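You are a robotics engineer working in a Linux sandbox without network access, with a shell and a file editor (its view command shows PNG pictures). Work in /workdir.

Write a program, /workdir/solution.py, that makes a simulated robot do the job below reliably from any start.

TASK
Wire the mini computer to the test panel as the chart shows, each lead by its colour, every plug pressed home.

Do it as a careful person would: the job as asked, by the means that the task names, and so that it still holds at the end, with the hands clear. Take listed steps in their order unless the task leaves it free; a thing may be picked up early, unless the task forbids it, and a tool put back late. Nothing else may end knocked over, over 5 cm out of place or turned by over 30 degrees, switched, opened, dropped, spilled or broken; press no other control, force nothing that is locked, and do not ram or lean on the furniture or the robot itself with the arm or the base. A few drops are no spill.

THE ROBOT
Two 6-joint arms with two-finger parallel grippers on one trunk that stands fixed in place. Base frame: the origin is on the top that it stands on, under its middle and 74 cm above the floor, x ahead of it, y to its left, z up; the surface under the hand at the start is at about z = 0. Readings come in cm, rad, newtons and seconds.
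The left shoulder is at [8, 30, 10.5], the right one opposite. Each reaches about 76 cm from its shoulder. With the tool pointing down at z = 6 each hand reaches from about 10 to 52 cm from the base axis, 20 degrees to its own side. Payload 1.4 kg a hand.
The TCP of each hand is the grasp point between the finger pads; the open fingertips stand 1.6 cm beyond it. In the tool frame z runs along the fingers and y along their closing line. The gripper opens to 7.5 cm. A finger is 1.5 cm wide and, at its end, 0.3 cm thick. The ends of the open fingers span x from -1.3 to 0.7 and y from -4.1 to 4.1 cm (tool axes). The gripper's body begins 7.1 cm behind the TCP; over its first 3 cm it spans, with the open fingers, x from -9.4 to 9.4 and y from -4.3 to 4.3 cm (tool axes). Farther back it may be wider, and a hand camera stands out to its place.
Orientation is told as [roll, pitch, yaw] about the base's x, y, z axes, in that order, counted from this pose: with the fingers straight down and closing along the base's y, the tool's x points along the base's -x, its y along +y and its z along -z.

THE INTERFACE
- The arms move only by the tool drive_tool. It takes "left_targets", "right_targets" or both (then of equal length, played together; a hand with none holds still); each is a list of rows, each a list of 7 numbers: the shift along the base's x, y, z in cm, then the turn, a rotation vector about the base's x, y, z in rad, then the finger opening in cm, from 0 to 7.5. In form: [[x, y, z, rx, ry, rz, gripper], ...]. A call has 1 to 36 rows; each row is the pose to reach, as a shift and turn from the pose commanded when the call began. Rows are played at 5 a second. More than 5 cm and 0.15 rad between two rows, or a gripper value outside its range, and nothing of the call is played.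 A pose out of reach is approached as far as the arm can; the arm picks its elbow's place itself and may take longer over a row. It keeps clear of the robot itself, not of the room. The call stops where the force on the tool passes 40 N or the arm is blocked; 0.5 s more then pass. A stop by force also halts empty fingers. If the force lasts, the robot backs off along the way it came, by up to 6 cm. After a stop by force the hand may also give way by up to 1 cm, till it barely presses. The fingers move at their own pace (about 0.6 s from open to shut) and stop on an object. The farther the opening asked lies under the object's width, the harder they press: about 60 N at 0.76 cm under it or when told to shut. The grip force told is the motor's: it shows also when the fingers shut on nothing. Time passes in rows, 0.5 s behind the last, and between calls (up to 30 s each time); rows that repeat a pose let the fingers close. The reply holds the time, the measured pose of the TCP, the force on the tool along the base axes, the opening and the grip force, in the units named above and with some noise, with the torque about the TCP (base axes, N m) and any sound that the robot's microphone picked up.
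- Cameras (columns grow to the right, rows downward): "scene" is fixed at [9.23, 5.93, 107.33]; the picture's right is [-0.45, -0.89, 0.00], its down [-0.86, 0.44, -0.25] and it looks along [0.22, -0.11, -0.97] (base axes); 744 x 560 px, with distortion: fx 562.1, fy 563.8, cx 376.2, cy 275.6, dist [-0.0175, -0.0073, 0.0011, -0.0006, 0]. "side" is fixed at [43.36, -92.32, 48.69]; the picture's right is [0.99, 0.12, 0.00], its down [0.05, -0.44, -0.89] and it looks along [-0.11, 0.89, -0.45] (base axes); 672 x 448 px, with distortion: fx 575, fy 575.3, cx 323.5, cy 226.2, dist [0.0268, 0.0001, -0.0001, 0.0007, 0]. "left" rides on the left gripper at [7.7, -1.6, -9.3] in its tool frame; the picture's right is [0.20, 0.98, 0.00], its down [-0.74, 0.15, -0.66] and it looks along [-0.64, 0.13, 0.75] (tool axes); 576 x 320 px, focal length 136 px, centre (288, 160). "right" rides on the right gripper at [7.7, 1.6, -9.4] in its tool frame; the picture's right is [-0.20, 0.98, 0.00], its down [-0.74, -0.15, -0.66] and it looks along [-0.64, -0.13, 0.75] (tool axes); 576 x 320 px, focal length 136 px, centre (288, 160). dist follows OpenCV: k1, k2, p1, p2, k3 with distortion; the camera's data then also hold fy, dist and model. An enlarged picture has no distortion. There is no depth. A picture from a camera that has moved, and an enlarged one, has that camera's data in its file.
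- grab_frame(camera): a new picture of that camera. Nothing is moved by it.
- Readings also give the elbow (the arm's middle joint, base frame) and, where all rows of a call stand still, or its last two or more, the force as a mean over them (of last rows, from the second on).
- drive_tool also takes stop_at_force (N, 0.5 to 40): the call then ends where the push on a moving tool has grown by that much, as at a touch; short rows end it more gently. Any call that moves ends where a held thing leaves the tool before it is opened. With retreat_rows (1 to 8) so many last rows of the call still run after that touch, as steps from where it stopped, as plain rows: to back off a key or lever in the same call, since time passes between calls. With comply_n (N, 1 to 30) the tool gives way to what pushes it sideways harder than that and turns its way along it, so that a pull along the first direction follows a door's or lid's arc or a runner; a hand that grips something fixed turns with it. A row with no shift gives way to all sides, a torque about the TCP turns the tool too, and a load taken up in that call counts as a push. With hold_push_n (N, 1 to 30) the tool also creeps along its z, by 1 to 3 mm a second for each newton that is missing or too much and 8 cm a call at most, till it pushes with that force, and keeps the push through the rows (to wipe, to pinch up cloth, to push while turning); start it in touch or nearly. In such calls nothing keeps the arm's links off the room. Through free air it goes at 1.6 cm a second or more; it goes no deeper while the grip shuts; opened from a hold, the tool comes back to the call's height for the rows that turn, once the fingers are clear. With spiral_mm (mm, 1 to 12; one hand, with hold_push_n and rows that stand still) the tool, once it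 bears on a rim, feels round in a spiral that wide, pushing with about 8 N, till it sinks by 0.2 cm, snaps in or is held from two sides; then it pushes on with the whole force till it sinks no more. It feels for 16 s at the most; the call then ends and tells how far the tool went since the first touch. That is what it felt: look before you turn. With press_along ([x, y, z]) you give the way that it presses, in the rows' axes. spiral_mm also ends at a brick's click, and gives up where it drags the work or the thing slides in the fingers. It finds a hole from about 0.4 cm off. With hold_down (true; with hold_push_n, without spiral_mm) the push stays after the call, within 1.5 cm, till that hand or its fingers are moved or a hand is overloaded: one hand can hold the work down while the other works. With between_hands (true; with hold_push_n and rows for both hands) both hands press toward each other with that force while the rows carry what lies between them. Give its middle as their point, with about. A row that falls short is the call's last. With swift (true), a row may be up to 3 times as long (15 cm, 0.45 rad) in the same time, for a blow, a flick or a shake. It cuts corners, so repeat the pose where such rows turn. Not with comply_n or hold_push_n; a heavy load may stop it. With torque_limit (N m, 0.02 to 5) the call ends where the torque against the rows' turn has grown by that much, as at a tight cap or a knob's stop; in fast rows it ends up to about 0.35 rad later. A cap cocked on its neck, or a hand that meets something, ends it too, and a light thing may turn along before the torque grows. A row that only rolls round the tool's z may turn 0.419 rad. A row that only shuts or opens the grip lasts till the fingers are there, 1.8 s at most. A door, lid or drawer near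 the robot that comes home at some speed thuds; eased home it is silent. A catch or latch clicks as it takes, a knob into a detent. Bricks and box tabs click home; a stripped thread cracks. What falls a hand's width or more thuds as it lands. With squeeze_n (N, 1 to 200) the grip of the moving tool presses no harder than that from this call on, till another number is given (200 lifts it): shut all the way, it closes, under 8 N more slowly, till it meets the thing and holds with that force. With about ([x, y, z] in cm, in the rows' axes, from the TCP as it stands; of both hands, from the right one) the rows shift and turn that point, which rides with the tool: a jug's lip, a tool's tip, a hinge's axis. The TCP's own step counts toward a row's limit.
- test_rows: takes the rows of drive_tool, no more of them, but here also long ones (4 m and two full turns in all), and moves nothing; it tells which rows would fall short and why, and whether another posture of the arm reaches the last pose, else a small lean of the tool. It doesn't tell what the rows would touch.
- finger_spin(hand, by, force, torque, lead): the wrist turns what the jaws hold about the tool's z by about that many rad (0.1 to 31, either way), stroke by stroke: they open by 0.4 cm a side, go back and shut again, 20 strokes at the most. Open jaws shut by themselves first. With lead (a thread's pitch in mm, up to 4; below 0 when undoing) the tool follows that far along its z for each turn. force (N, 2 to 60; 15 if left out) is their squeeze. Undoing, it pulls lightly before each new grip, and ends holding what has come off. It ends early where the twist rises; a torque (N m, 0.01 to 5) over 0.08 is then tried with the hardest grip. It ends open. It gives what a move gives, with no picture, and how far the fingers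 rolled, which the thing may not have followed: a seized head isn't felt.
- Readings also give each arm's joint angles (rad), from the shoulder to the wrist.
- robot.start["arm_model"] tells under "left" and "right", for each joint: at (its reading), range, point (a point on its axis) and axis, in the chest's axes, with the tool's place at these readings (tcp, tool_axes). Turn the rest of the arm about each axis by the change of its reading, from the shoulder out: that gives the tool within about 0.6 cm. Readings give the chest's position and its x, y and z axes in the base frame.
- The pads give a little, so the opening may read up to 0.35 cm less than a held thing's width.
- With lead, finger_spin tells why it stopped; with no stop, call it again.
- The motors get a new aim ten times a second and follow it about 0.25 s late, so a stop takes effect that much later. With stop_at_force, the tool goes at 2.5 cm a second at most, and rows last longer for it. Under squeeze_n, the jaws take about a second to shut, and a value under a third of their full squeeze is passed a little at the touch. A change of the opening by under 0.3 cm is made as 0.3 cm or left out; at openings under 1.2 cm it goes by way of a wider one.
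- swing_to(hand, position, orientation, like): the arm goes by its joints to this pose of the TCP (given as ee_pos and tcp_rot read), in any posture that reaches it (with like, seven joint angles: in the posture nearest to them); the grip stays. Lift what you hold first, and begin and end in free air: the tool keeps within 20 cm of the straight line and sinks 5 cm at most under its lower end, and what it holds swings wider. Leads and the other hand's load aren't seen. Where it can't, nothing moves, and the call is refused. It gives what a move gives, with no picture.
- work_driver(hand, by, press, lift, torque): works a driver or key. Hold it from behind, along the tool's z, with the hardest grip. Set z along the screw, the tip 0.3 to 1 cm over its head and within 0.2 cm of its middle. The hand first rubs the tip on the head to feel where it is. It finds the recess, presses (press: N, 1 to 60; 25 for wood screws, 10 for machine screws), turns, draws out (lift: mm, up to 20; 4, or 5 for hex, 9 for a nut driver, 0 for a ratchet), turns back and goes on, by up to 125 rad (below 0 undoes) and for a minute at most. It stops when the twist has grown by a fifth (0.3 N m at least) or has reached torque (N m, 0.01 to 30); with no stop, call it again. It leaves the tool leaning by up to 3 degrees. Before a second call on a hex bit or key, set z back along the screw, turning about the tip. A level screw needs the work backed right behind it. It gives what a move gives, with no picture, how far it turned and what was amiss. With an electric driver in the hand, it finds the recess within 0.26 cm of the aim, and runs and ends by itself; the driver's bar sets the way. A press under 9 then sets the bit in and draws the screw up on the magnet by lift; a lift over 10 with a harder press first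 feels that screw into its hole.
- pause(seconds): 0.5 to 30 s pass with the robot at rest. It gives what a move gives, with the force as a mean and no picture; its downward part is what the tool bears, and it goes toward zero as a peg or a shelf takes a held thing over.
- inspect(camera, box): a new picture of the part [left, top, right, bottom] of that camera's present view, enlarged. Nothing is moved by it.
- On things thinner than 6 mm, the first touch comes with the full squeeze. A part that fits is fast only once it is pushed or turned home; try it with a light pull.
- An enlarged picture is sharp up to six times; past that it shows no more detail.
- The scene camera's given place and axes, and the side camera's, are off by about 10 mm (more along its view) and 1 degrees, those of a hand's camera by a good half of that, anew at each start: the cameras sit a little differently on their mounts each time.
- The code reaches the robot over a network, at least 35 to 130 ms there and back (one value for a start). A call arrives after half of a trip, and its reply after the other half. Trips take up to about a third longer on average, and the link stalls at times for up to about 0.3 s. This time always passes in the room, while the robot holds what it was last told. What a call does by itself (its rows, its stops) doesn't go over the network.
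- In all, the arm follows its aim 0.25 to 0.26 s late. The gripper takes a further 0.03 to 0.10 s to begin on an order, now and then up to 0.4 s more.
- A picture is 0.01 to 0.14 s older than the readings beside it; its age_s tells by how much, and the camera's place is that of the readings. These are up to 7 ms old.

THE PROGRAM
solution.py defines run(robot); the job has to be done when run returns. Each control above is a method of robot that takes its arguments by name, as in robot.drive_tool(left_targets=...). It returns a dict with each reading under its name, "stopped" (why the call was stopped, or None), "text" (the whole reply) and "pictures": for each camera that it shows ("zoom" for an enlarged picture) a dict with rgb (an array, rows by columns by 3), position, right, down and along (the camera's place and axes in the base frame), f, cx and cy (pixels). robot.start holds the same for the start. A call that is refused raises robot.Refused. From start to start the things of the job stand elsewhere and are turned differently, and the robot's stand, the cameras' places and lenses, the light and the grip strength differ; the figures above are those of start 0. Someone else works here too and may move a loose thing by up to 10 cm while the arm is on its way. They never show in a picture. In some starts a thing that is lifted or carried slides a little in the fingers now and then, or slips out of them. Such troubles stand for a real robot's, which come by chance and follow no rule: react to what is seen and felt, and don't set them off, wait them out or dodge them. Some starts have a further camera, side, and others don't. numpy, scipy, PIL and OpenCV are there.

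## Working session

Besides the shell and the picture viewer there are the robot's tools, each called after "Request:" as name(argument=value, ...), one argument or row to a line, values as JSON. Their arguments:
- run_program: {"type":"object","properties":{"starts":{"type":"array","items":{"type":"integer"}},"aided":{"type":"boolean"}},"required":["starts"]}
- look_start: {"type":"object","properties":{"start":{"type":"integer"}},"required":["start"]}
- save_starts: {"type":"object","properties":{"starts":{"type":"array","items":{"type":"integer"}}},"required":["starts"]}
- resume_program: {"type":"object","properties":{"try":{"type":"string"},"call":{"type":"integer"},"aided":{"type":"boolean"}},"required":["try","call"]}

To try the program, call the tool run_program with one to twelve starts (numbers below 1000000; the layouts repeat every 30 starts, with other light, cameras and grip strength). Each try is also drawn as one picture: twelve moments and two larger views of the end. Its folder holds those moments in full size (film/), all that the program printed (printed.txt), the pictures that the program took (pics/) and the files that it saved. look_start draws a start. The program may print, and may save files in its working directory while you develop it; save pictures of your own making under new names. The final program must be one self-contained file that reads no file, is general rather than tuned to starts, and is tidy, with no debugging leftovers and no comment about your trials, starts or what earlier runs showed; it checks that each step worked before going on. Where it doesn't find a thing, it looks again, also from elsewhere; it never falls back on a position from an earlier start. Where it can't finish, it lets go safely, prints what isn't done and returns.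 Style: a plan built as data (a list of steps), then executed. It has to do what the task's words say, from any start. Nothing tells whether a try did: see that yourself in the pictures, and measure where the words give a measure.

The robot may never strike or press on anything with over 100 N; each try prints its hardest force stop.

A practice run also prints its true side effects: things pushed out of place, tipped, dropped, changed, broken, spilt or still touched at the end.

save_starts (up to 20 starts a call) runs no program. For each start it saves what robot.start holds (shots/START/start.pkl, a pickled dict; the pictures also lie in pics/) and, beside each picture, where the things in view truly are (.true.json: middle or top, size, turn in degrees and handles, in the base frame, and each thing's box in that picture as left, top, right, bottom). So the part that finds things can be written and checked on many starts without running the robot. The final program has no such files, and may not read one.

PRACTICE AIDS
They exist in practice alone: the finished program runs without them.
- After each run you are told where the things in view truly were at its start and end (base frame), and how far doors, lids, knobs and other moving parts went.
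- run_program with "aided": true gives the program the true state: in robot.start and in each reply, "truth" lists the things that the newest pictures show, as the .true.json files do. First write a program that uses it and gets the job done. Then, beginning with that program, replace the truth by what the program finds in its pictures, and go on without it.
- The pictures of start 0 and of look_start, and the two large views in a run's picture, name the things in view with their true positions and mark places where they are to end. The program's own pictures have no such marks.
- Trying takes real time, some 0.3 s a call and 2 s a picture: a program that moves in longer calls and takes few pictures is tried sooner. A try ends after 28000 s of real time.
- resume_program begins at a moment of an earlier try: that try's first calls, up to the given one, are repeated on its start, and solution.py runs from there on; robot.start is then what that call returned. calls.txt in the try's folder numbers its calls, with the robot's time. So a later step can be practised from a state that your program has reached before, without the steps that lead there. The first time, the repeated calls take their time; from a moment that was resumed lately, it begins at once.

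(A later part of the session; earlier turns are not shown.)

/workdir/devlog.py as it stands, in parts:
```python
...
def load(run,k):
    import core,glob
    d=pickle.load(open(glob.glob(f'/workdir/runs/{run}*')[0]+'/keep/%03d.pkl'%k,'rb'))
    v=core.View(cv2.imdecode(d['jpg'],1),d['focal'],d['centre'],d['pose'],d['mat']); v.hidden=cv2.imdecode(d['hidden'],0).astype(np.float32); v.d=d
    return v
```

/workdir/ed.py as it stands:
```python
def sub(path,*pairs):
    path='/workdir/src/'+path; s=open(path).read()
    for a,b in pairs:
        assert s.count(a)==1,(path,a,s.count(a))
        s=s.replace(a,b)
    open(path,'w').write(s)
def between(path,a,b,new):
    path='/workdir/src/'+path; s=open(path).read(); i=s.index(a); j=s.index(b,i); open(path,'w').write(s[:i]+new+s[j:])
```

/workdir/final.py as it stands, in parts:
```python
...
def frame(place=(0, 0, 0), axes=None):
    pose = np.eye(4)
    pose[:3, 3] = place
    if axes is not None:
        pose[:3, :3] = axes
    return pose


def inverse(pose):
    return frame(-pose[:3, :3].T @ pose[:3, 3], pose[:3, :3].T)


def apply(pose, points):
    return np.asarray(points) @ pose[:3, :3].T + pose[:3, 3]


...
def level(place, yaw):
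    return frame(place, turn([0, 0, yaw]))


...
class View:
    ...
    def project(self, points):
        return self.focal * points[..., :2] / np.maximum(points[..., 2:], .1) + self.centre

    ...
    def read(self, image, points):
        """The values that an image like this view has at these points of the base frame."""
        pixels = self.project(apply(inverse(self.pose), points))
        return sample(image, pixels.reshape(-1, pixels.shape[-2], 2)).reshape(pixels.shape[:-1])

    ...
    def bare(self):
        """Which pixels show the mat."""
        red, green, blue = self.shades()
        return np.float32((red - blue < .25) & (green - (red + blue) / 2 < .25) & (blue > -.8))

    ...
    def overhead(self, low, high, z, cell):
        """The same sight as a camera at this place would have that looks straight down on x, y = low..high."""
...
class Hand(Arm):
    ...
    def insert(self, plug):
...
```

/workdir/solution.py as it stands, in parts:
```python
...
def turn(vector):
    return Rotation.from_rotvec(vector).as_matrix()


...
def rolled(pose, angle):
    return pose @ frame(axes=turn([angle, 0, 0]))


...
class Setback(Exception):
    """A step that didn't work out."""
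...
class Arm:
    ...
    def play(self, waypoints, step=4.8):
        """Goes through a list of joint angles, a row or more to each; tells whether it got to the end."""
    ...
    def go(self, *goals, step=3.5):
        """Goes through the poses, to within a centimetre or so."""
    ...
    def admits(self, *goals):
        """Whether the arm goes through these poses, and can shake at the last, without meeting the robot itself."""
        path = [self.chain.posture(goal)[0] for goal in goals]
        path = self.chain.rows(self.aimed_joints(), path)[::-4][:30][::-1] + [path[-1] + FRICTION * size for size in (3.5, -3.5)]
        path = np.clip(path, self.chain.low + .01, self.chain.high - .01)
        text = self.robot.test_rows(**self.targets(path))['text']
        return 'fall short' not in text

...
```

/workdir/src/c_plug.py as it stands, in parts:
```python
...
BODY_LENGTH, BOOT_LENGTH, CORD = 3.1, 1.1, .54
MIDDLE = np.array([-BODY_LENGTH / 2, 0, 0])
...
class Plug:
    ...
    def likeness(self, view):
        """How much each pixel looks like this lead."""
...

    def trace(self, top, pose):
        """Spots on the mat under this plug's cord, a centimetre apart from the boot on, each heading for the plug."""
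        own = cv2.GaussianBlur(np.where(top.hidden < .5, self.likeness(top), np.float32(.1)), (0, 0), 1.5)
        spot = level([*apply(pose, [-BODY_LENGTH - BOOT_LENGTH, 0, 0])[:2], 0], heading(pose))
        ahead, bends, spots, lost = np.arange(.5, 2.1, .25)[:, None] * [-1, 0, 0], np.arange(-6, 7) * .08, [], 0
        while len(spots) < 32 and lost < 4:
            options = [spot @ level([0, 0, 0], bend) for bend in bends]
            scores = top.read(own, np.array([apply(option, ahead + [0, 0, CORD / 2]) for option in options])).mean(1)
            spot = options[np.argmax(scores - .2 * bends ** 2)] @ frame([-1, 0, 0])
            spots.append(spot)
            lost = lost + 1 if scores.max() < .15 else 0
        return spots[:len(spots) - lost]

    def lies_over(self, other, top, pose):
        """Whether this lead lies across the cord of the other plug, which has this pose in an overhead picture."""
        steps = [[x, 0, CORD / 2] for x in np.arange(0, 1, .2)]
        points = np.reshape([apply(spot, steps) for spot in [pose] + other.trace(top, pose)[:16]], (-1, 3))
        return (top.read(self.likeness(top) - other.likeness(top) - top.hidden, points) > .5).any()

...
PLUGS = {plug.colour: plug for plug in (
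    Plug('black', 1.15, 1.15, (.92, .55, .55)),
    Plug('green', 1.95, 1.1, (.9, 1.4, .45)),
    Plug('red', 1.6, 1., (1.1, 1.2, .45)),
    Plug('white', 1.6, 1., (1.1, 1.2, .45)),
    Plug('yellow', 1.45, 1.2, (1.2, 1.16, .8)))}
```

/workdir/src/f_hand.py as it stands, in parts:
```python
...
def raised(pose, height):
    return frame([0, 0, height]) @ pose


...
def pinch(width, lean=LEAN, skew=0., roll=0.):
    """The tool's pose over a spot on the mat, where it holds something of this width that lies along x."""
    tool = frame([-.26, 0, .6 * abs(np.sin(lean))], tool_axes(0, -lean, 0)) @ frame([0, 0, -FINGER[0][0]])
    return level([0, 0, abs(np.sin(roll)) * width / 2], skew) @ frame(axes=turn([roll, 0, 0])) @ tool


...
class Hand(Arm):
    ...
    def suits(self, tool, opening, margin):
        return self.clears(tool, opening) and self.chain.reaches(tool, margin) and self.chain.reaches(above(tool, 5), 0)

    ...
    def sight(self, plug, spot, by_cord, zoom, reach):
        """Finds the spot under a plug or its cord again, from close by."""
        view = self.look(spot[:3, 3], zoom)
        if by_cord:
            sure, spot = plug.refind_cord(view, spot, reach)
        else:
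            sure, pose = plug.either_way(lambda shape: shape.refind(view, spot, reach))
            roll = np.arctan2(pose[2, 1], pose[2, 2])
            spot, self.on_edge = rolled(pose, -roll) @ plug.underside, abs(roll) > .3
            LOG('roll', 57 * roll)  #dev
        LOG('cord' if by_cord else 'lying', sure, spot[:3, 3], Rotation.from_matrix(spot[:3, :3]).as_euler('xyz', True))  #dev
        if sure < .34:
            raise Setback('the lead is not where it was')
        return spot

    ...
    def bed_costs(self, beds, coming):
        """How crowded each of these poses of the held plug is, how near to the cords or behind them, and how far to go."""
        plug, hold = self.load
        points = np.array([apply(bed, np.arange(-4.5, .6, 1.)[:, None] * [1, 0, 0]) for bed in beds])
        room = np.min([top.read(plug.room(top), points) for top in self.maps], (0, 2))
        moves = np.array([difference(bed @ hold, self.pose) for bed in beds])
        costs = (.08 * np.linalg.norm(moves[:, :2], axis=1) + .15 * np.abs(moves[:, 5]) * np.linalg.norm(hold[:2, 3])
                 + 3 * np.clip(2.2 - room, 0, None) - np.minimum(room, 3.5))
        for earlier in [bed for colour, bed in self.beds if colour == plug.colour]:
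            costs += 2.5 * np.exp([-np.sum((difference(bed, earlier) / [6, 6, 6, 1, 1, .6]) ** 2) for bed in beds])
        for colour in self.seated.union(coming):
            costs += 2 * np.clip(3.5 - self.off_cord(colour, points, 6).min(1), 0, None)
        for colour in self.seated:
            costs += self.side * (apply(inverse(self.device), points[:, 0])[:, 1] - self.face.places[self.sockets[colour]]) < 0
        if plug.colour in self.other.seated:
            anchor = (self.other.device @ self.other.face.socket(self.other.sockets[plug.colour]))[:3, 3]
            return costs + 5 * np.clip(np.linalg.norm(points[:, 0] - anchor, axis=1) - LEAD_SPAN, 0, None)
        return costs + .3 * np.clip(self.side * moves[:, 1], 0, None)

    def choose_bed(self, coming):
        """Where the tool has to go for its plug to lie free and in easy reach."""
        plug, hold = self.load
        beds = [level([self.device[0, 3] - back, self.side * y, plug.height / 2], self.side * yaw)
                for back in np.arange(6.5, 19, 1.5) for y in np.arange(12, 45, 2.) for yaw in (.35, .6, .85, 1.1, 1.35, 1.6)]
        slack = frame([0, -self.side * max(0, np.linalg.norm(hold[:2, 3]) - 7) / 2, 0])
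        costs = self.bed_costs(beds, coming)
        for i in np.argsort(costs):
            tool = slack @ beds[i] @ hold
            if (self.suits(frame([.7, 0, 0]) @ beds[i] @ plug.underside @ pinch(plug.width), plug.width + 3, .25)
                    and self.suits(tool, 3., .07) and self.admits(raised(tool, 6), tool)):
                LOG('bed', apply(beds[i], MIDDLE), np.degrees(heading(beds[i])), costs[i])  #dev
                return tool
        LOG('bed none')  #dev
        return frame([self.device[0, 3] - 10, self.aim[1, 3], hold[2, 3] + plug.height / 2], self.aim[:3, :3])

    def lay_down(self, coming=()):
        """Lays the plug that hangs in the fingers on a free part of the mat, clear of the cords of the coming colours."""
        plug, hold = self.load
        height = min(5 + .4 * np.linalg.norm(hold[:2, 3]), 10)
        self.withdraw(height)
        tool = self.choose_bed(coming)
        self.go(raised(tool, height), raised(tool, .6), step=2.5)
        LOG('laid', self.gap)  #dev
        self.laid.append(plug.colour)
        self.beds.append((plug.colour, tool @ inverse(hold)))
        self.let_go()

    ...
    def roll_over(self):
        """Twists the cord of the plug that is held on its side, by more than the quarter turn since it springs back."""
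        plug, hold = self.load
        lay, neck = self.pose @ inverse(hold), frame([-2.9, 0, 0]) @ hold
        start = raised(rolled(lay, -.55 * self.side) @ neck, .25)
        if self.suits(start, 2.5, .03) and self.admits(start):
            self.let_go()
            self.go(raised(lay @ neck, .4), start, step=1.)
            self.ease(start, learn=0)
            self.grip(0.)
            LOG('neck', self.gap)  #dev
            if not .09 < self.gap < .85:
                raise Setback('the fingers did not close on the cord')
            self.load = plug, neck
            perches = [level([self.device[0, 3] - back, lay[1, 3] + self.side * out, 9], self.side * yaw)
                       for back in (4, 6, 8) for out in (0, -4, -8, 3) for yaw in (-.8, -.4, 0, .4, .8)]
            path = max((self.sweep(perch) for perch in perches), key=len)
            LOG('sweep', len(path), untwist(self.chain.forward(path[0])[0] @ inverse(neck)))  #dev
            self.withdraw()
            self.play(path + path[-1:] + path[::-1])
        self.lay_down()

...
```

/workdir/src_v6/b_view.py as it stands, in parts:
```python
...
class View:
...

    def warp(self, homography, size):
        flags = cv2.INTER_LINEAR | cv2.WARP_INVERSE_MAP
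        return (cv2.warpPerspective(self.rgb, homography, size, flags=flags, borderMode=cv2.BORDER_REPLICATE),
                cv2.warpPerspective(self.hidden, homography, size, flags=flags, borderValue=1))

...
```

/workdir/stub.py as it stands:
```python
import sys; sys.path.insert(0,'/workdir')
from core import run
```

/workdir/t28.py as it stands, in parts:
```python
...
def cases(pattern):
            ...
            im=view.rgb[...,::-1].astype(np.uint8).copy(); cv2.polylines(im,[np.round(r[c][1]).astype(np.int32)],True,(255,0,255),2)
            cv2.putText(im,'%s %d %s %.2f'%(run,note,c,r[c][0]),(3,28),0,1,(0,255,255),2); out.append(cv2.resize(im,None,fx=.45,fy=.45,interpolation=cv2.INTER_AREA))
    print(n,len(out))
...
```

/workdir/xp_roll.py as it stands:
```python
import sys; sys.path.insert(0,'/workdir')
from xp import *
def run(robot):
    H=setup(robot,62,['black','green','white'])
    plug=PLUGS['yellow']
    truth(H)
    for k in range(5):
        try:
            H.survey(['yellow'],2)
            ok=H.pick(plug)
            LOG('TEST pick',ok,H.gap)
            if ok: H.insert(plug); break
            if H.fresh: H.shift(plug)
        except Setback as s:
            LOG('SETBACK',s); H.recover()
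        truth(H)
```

View /workdir/v/a.png

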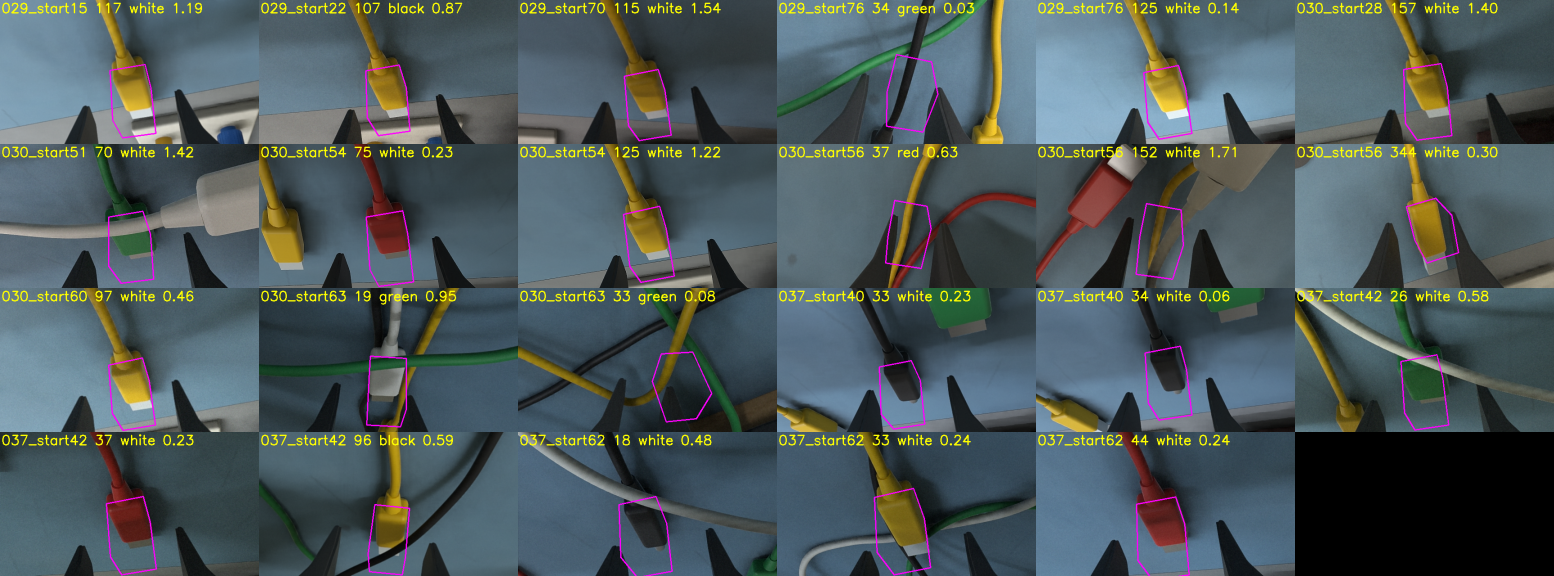

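```bash
cd /workdir; rm -rf src_v7; cp -r src src_v7; cat > /tmp/e.py <<'E'
from ed import *
sub('src/c_plug.py',
('''    def trace(self, top, pose):''','''    def strands(self, view, scale):
        """Which pixels show a long, thin piece of this lead, in a view with so many pixels to the centimetre."""
        def opened(mask, size):
            return cv2.morphologyEx(np.uint8(mask), cv2.MORPH_OPEN, np.ones((int(size * scale),) * 2, np.uint8))

        own = (self.likeness(view) > .5) & (view.hidden < .5)
        _, labels, boxes, _ = cv2.connectedComponentsWithStats(opened(own, .25) & ~opened(own, 1.))
        return (labels > 0) & (np.hypot(boxes[:, 2], boxes[:, 3]) > 3 * scale)[labels]

    def crosses(self, view, spot):
        """Whether this lead's cord runs over the front of the plug at a spot, where the fingers would catch it."""
        scale = view.focal / np.linalg.norm((view.pose - spot)[:3, 3])
        points = apply(spot, [[x, y, z] for x in (0, .5, 1) for y in (-.4, 0, .4) for z in np.arange(1.4, 3.1, .2)])
        strand = self.strands(view, scale)
        rim = cv2.dilate(np.uint8(strand), np.ones((int(.8 * scale),) * 2, np.uint8)) > strand
        return view.read(np.float32(strand), points).mean() > .03 and view.bare()[rim].mean() > .6

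    def trace(self, top, pose):'''))
E
PYTHONPATH=. python3 /tmp/e.py; python3 build.py; cat > /tmp/t.py <<'E'
import sys; sys.path.insert(0,'/workdir')
from t28 import *
import collections
out=[];n=0;cnt=collections.Counter()
for run,keep,note,col,by_cord,spot,seated in cases(['029*','030*','037*']):
    cnt[run,col]+=1
    if cnt[run,col]>14 or by_cord: continue
    view=devlog.load(run,keep)
    n+=1
    r=[c for c in seated if PLUGS[c].crosses(view,spot)]
    if r:
        im=view.rgb[...,::-1].astype(np.uint8).copy(); im=cv2.resize(im,(576,320))
        for p in view.project(apply(inverse(view.pose)@spot,[[x, y, z] for x in (0, .5, 1) for y in (-.4, 0, .4) for z in np.arange(1.4, 3.1, .2)])): cv2.circle(im,tuple(int(a) for a in p),1,(255,0,255))
        cv2.putText(im,'%s %d %s'%(run,note,r[0]),(3,28),0,1,(0,255,255),2); out.append(cv2.resize(im,None,fx=.45,fy=.45,interpolation=cv2.INTER_AREA))
print(n,len(out))
out=out[:42]; out+=[0*out[0]]*(-len(out)%6)
cv2.imwrite('v/a.png',np.vstack([np.hstack(out[i:i+6]) for i in range(0,len(out),6)]))
E
python3 /tmp/t.py
```

```text
Traceback (most recent call last):
  File "/tmp/e.py", line 2, in <module>
    sub('src/c_plug.py',
    ~~~^^^^^^^^^^^^^^^^^
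  File "/workdir/ed.py", line 2, in sub
    path='/workdir/src/'+path; s=open(path).read()
                                 ~~~~^^^^^^
FileNotFoundError: [Errno 2] No such file or directory: '/workdir/src/src/c_plug.py'
Traceback (most recent call last):
  File "/tmp/t.py", line 10, in <module>
    r=[c for c in seated if PLUGS[c].crosses(view,spot)]
                            ^^^^^^^^^^^^^^^^
AttributeError: 'Plug' object has no attribute 'crosses'
```

View /workdir/v/a.png

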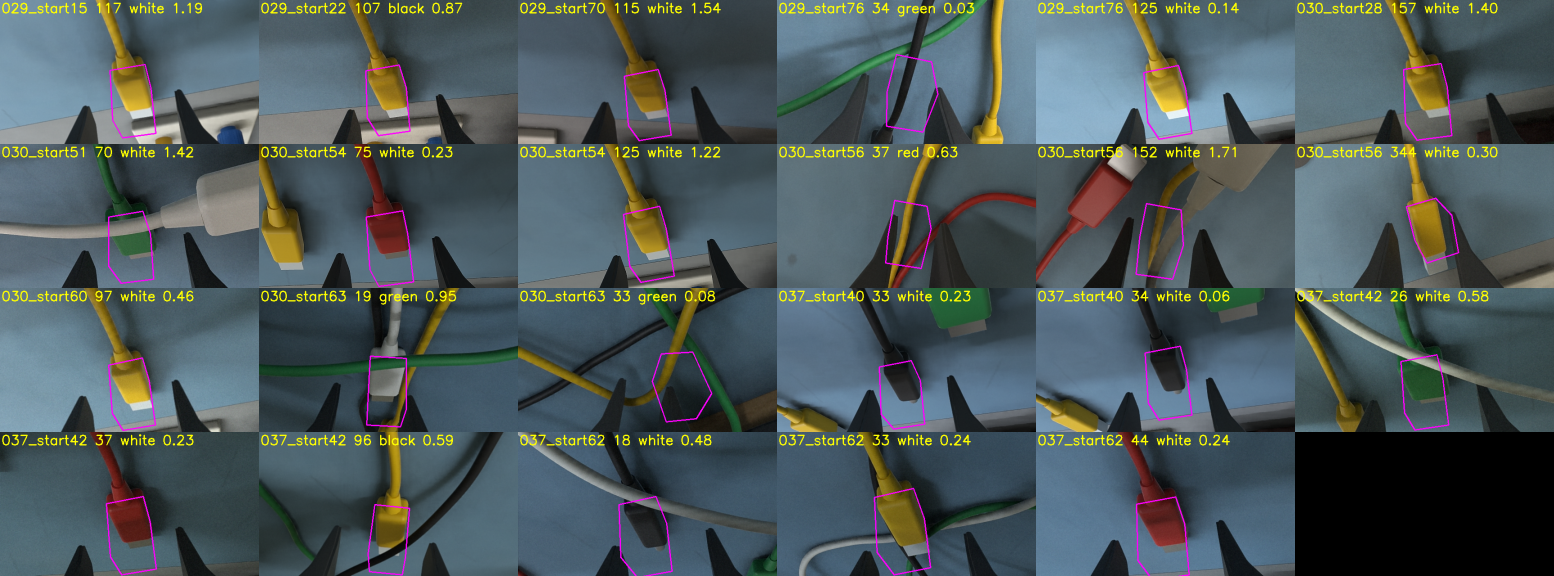

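```bash
cd /workdir; cat > /tmp/e.py <<'E'
from ed import *
sub('c_plug.py',
('''    def trace(self, top, pose):''','''    def strands(self, view, scale):
        """Masks of the long, thin pieces of this lead against the mat, in a view with so many pixels to the centimetre."""
        def square(size):
            return np.ones((int(size * scale),) * 2, np.uint8)

        own, bare = np.uint8((self.likeness(view) > .5) & (view.hidden < .5)), view.bare()
        thin = cv2.morphologyEx(own, cv2.MORPH_OPEN, square(.25)) > cv2.morphologyEx(own, cv2.MORPH_OPEN, square(1))
        _, labels, boxes, _ = cv2.connectedComponentsWithStats(np.uint8(thin))
        for label in 1 + np.flatnonzero(np.hypot(*boxes[1:, 2:4].T) > 3 * scale):
            strand = np.uint8(labels == label)
            if bare[cv2.dilate(strand, square(1)) > cv2.dilate(strand, square(.3))].mean() > .65:
                yield np.float32(strand)

    def crosses(self, view, spot):
        """Whether this lead's cord runs over the front of the plug at a spot, where the fingers would catch it."""
        points = apply(spot, [[x, y, z] for x in (0, .5, 1) for y in (-.4, 0, .4) for z in np.arange(1.4, 3.1, .2)])
        scale = view.focal / np.linalg.norm((view.pose - spot)[:3, 3])
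        return any(view.read(strand, points).mean() > .03 for strand in self.strands(view, scale))

    def trace(self, top, pose):'''))
E
PYTHONPATH=. python3 /tmp/e.py; python3 build.py; python3 /tmp/t.py
```

```text
582 4
```

View /workdir/v/a.png

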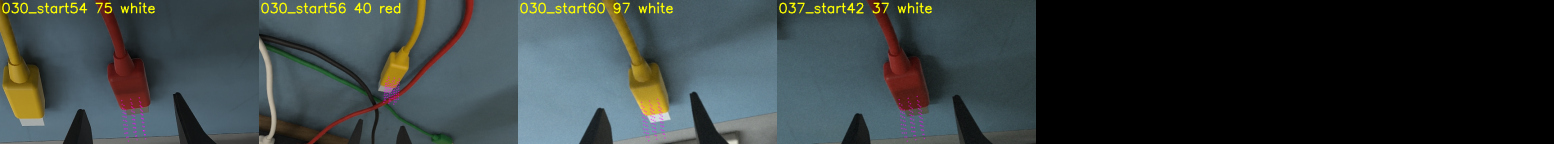

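```bash
cd /workdir; cat > /tmp/t2.py <<'E'
import sys; sys.path.insert(0,'/workdir')
from t28 import *
ims=[]
for run,keep,note,col,by_cord,spot,seated in cases(['037_start42*']):
    if note in (95,96):
        view=devlog.load(run,keep); P=PLUGS['black']
        scale = view.focal / np.linalg.norm((view.pose - spot)[:3, 3]); print(scale)
        im=np.dstack([P.likeness(view),view.bare(),sum(P.strands(view,scale),0*view.hidden)])*255
        im=im.astype(np.uint8).copy()
        for p in view.project(apply(inverse(view.pose)@spot,[[x, y, z] for x in (0, .5, 1) for y in (-.4, 0, .4) for z in np.arange(1.4, 3.1, .2)])): cv2.circle(im,tuple(int(a) for a in p),1,(255,255,255))
        ims.append(im)
cv2.imwrite('v/a.png',np.hstack(ims))
E
python3 /tmp/t2.py
```

```text
24.41092649057466
44.162160410919
```

View /workdir/v/a.png

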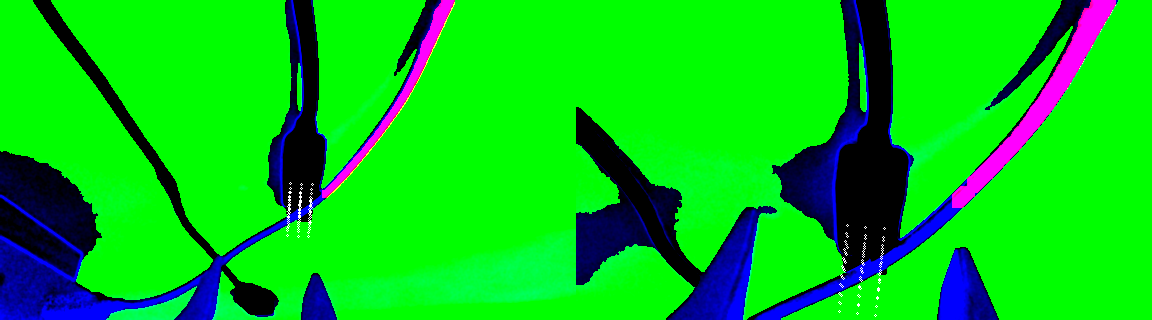

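```bash
cd /workdir; cat > /tmp/e.py <<'E'
from ed import *
between('c_plug.py','    def strands(self','    def trace(self','''    def crossed(self, view, spot):
        """Whether another cord runs over the front of the plug at a spot, where the fingers would catch it."""
        points = apply(spot, [[x, y, z] for x in (0, .5, 1) for y in (-.4, 0, .4) for z in np.arange(1.4, 3.1, .2)])
        scale = view.focal / np.linalg.norm((view.pose - spot)[:3, 3])
        return any(view.read(strand, points).mean() > .05 for strand in view.strands(self.likeness(view) < .4, scale))

''')
sub('b_view.py',('''    def warp(self, homography''','''    def strands(self, among, scale):
        """Masks of the long, thin things on the mat among these pixels, of which so many make a centimetre."""
        def square(size):
            return np.ones((int(size * scale),) * 2, np.uint8)

        bare = self.bare()
        mask = np.uint8(among & (bare < .5) & (self.hidden < .5))
        thin = cv2.morphologyEx(mask, cv2.MORPH_OPEN, square(.3)) > cv2.morphologyEx(mask, cv2.MORPH_OPEN, square(1))
        _, labels, boxes, _ = cv2.connectedComponentsWithStats(np.uint8(thin))
        for label in 1 + np.flatnonzero(boxes[1:, 2:4].min(1) > 1.5 * scale):
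            strand = np.uint8(labels == label)
            rim = cv2.dilate(strand, square(1)) > cv2.dilate(strand, square(.3))
            if np.hypot(*boxes[label, 2:4]) > 4 * scale and bare[rim].mean() > .65:
                yield np.float32(strand)

    def warp(self, homography'''))
E
PYTHONPATH=. python3 /tmp/e.py; python3 build.py; sed -i "s/r=\[c for c in seated if PLUGS\[c\].crosses(view,spot)\]/r=[col] if PLUGS[col].crossed(view,spot) else []/" /tmp/t.py; python3 /tmp/t.py
```

```text
582 6
```

View /workdir/v/a.png

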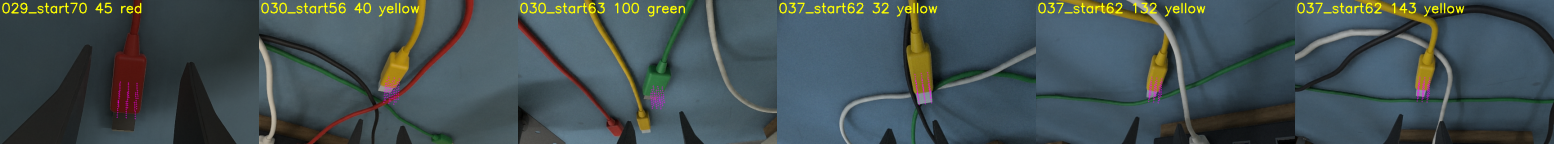

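```bash
cd /workdir; cp src_v7/b_view.py src/b_view.py; cat > /tmp/e.py <<'E'
from ed import *
between('c_plug.py','    def crossed(self','    def trace(self','''    def overhung(self, view, spot):
        """How clearly another cord runs over the plug at a spot, and so nearly along it that the fingers would catch it."""
        foreign = np.where(view.hidden < .5, (1 - view.bare()) * (self.likeness(view) < .4), np.float32(.5))
        strip = np.array([[x, y, 0] for y in (0, -.6, .6) for x in np.linspace(-2.5, 2.5, 11)])
        options = [spot @ level([0, 0, z], yaw) @ frame([0, y, 0])
                   for z in (1.5, 2.2, 2.9) for yaw in np.arange(-7, 8) * .15 for y in np.arange(-.8, .9, .2)]
        values = view.read(foreign, np.array([apply(option, strip) for option in options]))
        return (values[:, :11].mean(1) - values[:, 11:].mean(1)).max()

''')
E
PYTHONPATH=. python3 /tmp/e.py; python3 build.py; cat > /tmp/t.py <<'E'
import sys; sys.path.insert(0,'/workdir')
from t28 import *
import collections
out=[];n=0;cnt=collections.Counter()
for run,keep,note,col,by_cord,spot,seated in cases(['029*','030*','037*']):
    cnt[run,col]+=1
    if cnt[run,col]>14 or by_cord: continue
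    view=devlog.load(run,keep)
    n+=1
    r=PLUGS[col].overhung(view,spot)
    if r>.4:
        im=view.rgb[...,::-1].astype(np.uint8).copy(); im=cv2.resize(im,(576,320))
        cv2.putText(im,'%s %d %s %.2f'%(run,note,col,r),(3,28),0,1,(0,255,255),2); out.append((r,cv2.resize(im,None,fx=.45,fy=.45,interpolation=cv2.INTER_AREA)))
print(n,len(out))
out=[o[1] for o in sorted(out,key=lambda o:-o[0])][:24]; out+=[0*out[0]]*(-len(out)%6)
cv2.imwrite('v/a.png',np.vstack([np.hstack(out[i:i+6]) for i in range(0,len(out),6)]))
E
python3 /tmp/t.py
```

```text
582 289
```

View /workdir/v/a.png

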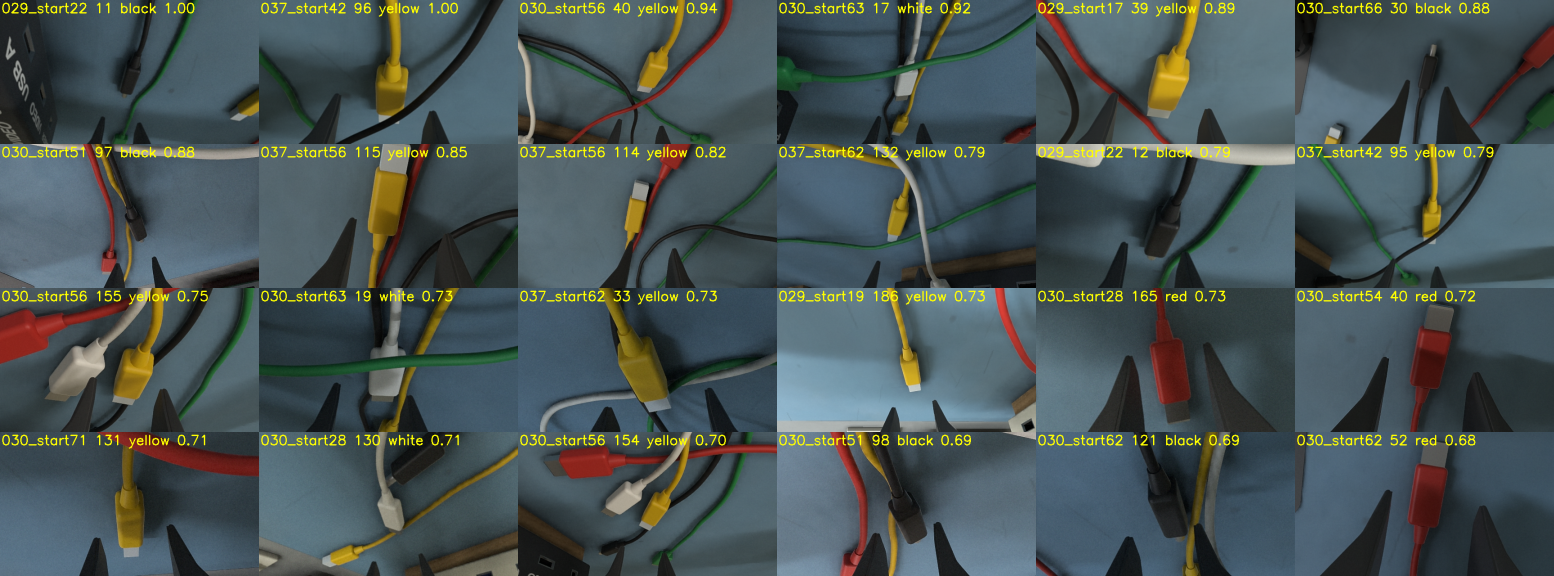

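```bash
cd /workdir; cat > /tmp/e.py <<'E'
from ed import *
sub('c_plug.py',
('''        """How clearly another cord runs over the plug at a spot, and so nearly along it that the fingers would catch it."""''',
 '''        """Whether another cord runs over the plug at a spot, and so nearly along it that the fingers would catch it."""'''),
('''values[:, 11:].mean(1)).max()

    def trace''','''values[:, 11:].mean(1)).max() > .87

    def trace'''))
sub('f_hand.py',
('''            LOG('roll', 57 * roll)  #dev
''','''            LOG('roll', 57 * roll)  #dev
            if zoom > 4 and self.seated and plug.overhung(view, spot):
                raise Setback('another cord hangs over the plug')
'''),
('''        for earlier in [bed for''','''        share = np.linspace(0, 1, 15)[:, None]
        behind = [-4, 0, 0] - share * [24, 0, 0]
        courses = (np.array([apply(bed, behind) for bed in beds]) * (1 - share)
                   + apply(self.pose @ inverse(hold), behind) * share)
        for pose, _ in self.lying.values():
            costs += 1.5 * np.clip(2.5 - np.linalg.norm((courses - apply(pose, MIDDLE))[..., :2], axis=2).min(1), 0, None)
        for earlier in [bed for'''),
('''"""How crowded each of these poses of the held plug is, how near to the cords or behind them, and how far to go."""''',
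 '''"""For each of these poses of the held plug: how crowded it is, how much it tangles the leads and how far it is."""'''),
('''    def choose_bed(self, coming):
        """Where the tool has to go for its plug to lie free and in easy reach."""''','''    def choose_bed(self, coming, grasps):
        """Where the tool has to go for its plug to lie free and in easy reach, also of these further grasps."""'''),
('''                    and self.suits(tool, 3., .07) and''','''                    and all(self.suits(beds[i] @ grasp, 2.5, .15) for grasp in grasps)
                    and self.suits(tool, 3., .07) and'''),
('''    def lay_down(self, coming=()):''','''    def lay_down(self, coming=(), grasps=()):'''),
('''self.choose_bed(coming)''','''self.choose_bed(coming, grasps)'''),
('''        lay, neck = self.pose @ inverse(hold), frame([-2.9, 0, 0]) @ hold
        start = raised(rolled(lay, -.55 * self.side) @ neck, .25)
        if self.suits(start, 2.5, .03) and self.admits(start):
''','''        lay, neck = self.pose @ inverse(hold), frame([-2.9, 0, 0]) @ hold
        wound = [frame([0, 0, .25], turn([-self.side * angle, 0, 0])) for angle in (.55, .4)]
        starts = [lay @ wind @ neck for wind in wound]
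        start = next((start for start in starts if self.suits(start, 2.5, .03) and self.admits(start)), None)
        if start is not None:
'''),
('''            self.play(path + path[-1:] + path[::-1])
        self.lay_down()''','''            self.play(path + path[-1:] + path[::-1])
        self.lay_down(grasps=[wound[0] @ frame([-2.9, 0, 0]) @ plug.underside @ pinch(plug.width)])'''))
E
PYTHONPATH=. python3 /tmp/e.py; python3 build.py; cp xp_roll.py solution.py; sed -i 's/range(5)/range(6)/' solution.py
```

```text
(no output)
```

Request:
resume_program(
  try="030_start62",
  call=410,
  aided=true,
)

```text
start 62: the program ran to its end; ended at 958 s after 133 calls; force stops 0; side effects: none; picture: runs/045_start62/film.png
truly, at the start (base frame, cm): black test lead middle [23.0, 2.0, 0.3]; black lead plug middle [20.8, 34.2, 0.6], turned 4.0 degrees; black lead plug middle [25.3, -30.3, 0.6], turned -176.0 degrees; green test lead middle [35.0, -6.4, 0.3]; green lead plug middle [35.4, 25.1, 0.6], turned 12.0 degrees; green lead plug middle [31.6, -38.0, 0.6], turned 175.0 degrees; red test lead middle [16.3, -9.9, 0.2]; red lead plug middle [15.8, 22.6, 0.5], turned 1.0 degrees; red lead plug middle [16.9, -42.3, 0.5], turned -179.0 degrees; white test lead middle [32.1, -11.8, 0.4]; white lead plug middle [30.2, 20.6, 0.5], turned 5.0 degrees; white lead plug middle [35.5, -44.0, 0.5], turned -174.0 degrees; yellow test lead middle [34.8, 1.5, 0.3]; yellow lead plug middle [31.7, 33.6, 0.6], turned 3.0 degrees; yellow lead plug middle [35.4, -30.7, 0.6], turned 178.0 degrees; wiring chart middle [61.3, -12.8, 17.9], turned -91.0 degrees
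truly, at the end (base frame, cm): black test lead middle [26.1, 1.5, 1.6]; black lead plug middle [38.9, 23.0, 4.6], turned -90.0 degrees; black lead plug middle [38.9, -20.0, 4.5], turned -90.0 degrees; green test lead middle [26.5, -3.2, 1.5]; green lead plug middle [38.9, 19.0, 4.5], turned -90.0 degrees; green lead plug middle [38.9, -24.0, 4.5], turned -90.0 degrees; red test lead middle [22.0, -8.4, 1.1]; red lead plug middle [39.0, 14.9, 4.5], turned -89.0 degrees; red lead plug middle [16.7, -39.8, 0.5], turned 178.0 degrees; white test lead middle [27.9, -12.2, 1.8]; white lead plug middle [39.0, 11.0, 4.6], turned -89.0 degrees; white lead plug middle [39.0, -28.0, 4.6], turned -89.0 degrees; yellow test lead middle [27.6, -15.9, 2.1]; yellow lead plug middle [39.0, 7.0, 4.6], turned -89.0 degrees; yellow lead plug middle [39.1, -36.0, 4.6], turned 90.0 degrees; thumb nut middle [25.2, -52.3, 1.6], turned 180.0 degrees
```

```bash
cd /workdir; grep  "test\|neck\|sweep\|TRUTH\|ONSIDE\|^bed\|^grip\|^roll\|SETB\|DONE\|TEST" runs/045*/out.txt | cut -c1-150 | sed "s/'name': 'yellow lead plug', //; s/'size': .1.4, 1.2, 5.4.,//" | head -60
```

```text
TRUTH {'centre': [26.0, -38.9, 0.7],  'yaw': -175.0, 'tilt': 90, 'foot_top_z': [0.0, 1.4]}
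roll -85.709
roll 2.022
grip -0.3 [0.08 0.21 0.02]
ONSIDE
bed [ 32.21 -40.49   0.6 ] -77.349 -2.909
TEST pick False 2.44
TRUTH {'centre': [32.0, -39.7, 1.3],  'yaw': 115.0, 'tilt': 73, 'foot_top_z': [-0.2, 2.8]}
roll -83.973
roll 3.24
grip -0.3 [0.12 0.05 0.27]
ONSIDE
neck 0.2
sweep 16 [ 36.55 -41.97   9.    -0.    -0.     0.4 ]
bed [ 32.6  -37.47   0.6 ] -20.054 -1.451
TEST pick False 1.48
TRUTH {'centre': [32.3, -36.4, 1.2],  'yaw': -105.0, 'tilt': 75, 'foot_top_z': [-0.3, 2.7]}
roll 45.317
roll 46.767
grip 0.29 [ 0.13 -0.01  0.17]
ONSIDE
neck 0.14
sweep 16 [ 36.55 -29.71   9.    -0.    -0.     0.4 ]
bed [ 33.35 -42.62   0.6 ] -63.025 0.972
TEST pick False 1.4
TRUTH {'centre': [33.8, -40.4, 1.0],  'yaw': -130.0, 'tilt': 76, 'foot_top_z': [-0.2, 2.3]}
roll 52.279
roll 53.101
grip 0.23 [ 0.03 -0.04  0.28]
ONSIDE
neck 0.11
sweep 16 [ 36.55 -44.38   9.    -0.    -0.    -0.  ]
bed [ 32.6  -13.47   0.6 ] -20.054 2.377
TEST pick False 1.29
TRUTH {'centre': [32.5, -13.0, 0.6],  'yaw': 84.0, 'tilt': 90, 'foot_top_z': [0.0, 1.2]}
roll 2.195
roll 2.078
grip -0.11 [-0.15  0.07 -0.01]
TEST pick True 1.34
DONE yellow snap
```

```bash
cd /workdir; cat > /tmp/e.py <<'E'
from ed import *
sub('c_plug.py',
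('''    def lies_over(self''','''    def cord_ends(self, top):
        """Poses that this plug would have at the ends of the longer stretches of its cord in an overhead picture."""
        cell, bare = top.pose[2, 3] / top.focal, top.bare()
        own = self.likeness(top) * (top.hidden < .5)
        ridges = cv2.GaussianBlur(own, (0, 0), .2 / cell) * (cv2.GaussianBlur(bare, (0, 0), .9 / cell) > .55)
        for _ in range(5):
            _, strength, _, pixel = cv2.minMaxLoc(ridges)
            if strength < .4:
                return
            cv2.circle(ridges, pixel, int(5 / cell), 0, -1)
            place = top.pose[:2, 3] + (pixel - top.centre) * [cell, -cell]
            for yaw in np.arange(8) * np.pi / 4:
                spots = self.trace(top, level([*place, 0], yaw) @ frame([BODY_LENGTH + BOOT_LENGTH, 0, 0]))
                free = [spot for spot in spots if top.read(bare, apply(spot, [[0, -.8, 0], [0, .8, 0]])).min() > .5]
                if len(free) > max(5, len(spots) / 3):
                    yield free[-1] @ level([-BODY_LENGTH - BOOT_LENGTH, 0, self.height / 2], np.pi)

    def lies_over(self'''))
E
PYTHONPATH=. python3 /tmp/e.py; python3 build.py; grep -n "survey\|^face" runs/037_start42*/out.txt | awk 'NR>95 && NR<125' | cut -c1-110 | tail -22
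```

```text
831:survey 8
835:  note 188 survey keep 158
837:  note 189 survey keep 159
839:  note 190 survey keep 160
841:  note 191 survey keep 161
843:  note 192 survey keep 162
845:  note 193 survey keep 163
847:  note 194 survey keep 164
849:  note 195 survey keep 165
850:survey 8 black 0.40 (27.2 46.4) 173
855:  note 197 survey keep 166
857:  note 198 survey keep 167
859:  note 199 survey keep 168
861:  note 200 survey keep 169
863:  note 201 survey keep 170
865:  note 202 survey keep 171
867:  note 203 survey keep 172
869:  note 204 survey keep 173
870:survey 8
874:  note 205 survey keep 174
876:  note 206 survey keep 175
878:  note 207 survey keep 176
```

```bash
cd /workdir; cat > t29.py <<'E'
import sys,time; sys.path.insert(0,'/workdir')
from t28 import *
run,k0,n,col,side,middle=sys.argv[1],int(sys.argv[2]),int(sys.argv[3]),sys.argv[4],int(sys.argv[5]),float(sys.argv[6])
ims=[]
for k in range(k0,k0+n):
    view=devlog.load(run,k); top=view.overhead([6, middle - 28], [50, middle + 28], .5, .1)
    t=time.time(); ends=list(PLUGS[col].cord_ends(top))
    im=top.rgb[...,::-1].astype(np.uint8).copy(); im[top.hidden>.5]//=3
    for e in ends:
        p=top.project(apply(inverse(top.pose)@e,[[-4.2,0,0],[0,0,0]])).astype(int)
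        cv2.arrowedLine(im,tuple(p[0]),tuple(p[1]),(255,0,255),2)
    print(k,len(ends),round(time.time()-t,2),max([e[:2,3]@[.5,side] for e in ends] or [0]))
    ims.append(cv2.resize(im,None,fx=.7,fy=.7,interpolation=cv2.INTER_AREA))
ims+=[0*ims[0]]*(-len(ims)%4)
cv2.imwrite('v/a.png',np.vstack([np.hstack(ims[i:i+4]) for i in range(0,len(ims),4)]))
E
python3 t29.py 037_start42 166 8 black 1 26
```

```text
166 0 0.36 0
167 0 0.35 0
168 0 0.21 0
169 0 0.35 0
170 0 0.38 0
171 0 0.4 0
172 1 0.38 21.14811908695238
173 0 0.31 0
```

View /workdir/v/a.png

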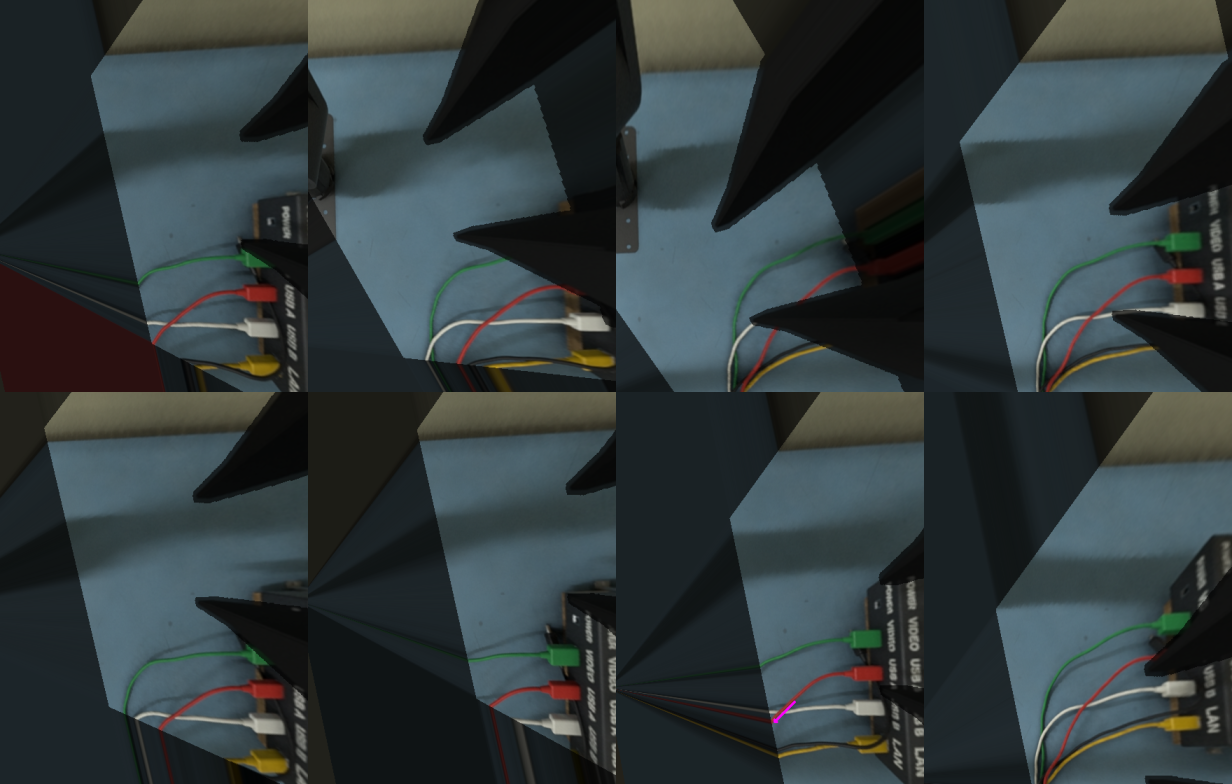

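```bash
cd /workdir; cat > /tmp/e.py <<'E'
from ed import *
between('c_plug.py','    def cord_ends(self','    def lies_over(self','')
E
PYTHONPATH=. python3 /tmp/e.py; python3 build.py; cp stub.py solution.py
```

```text
(no output)
```

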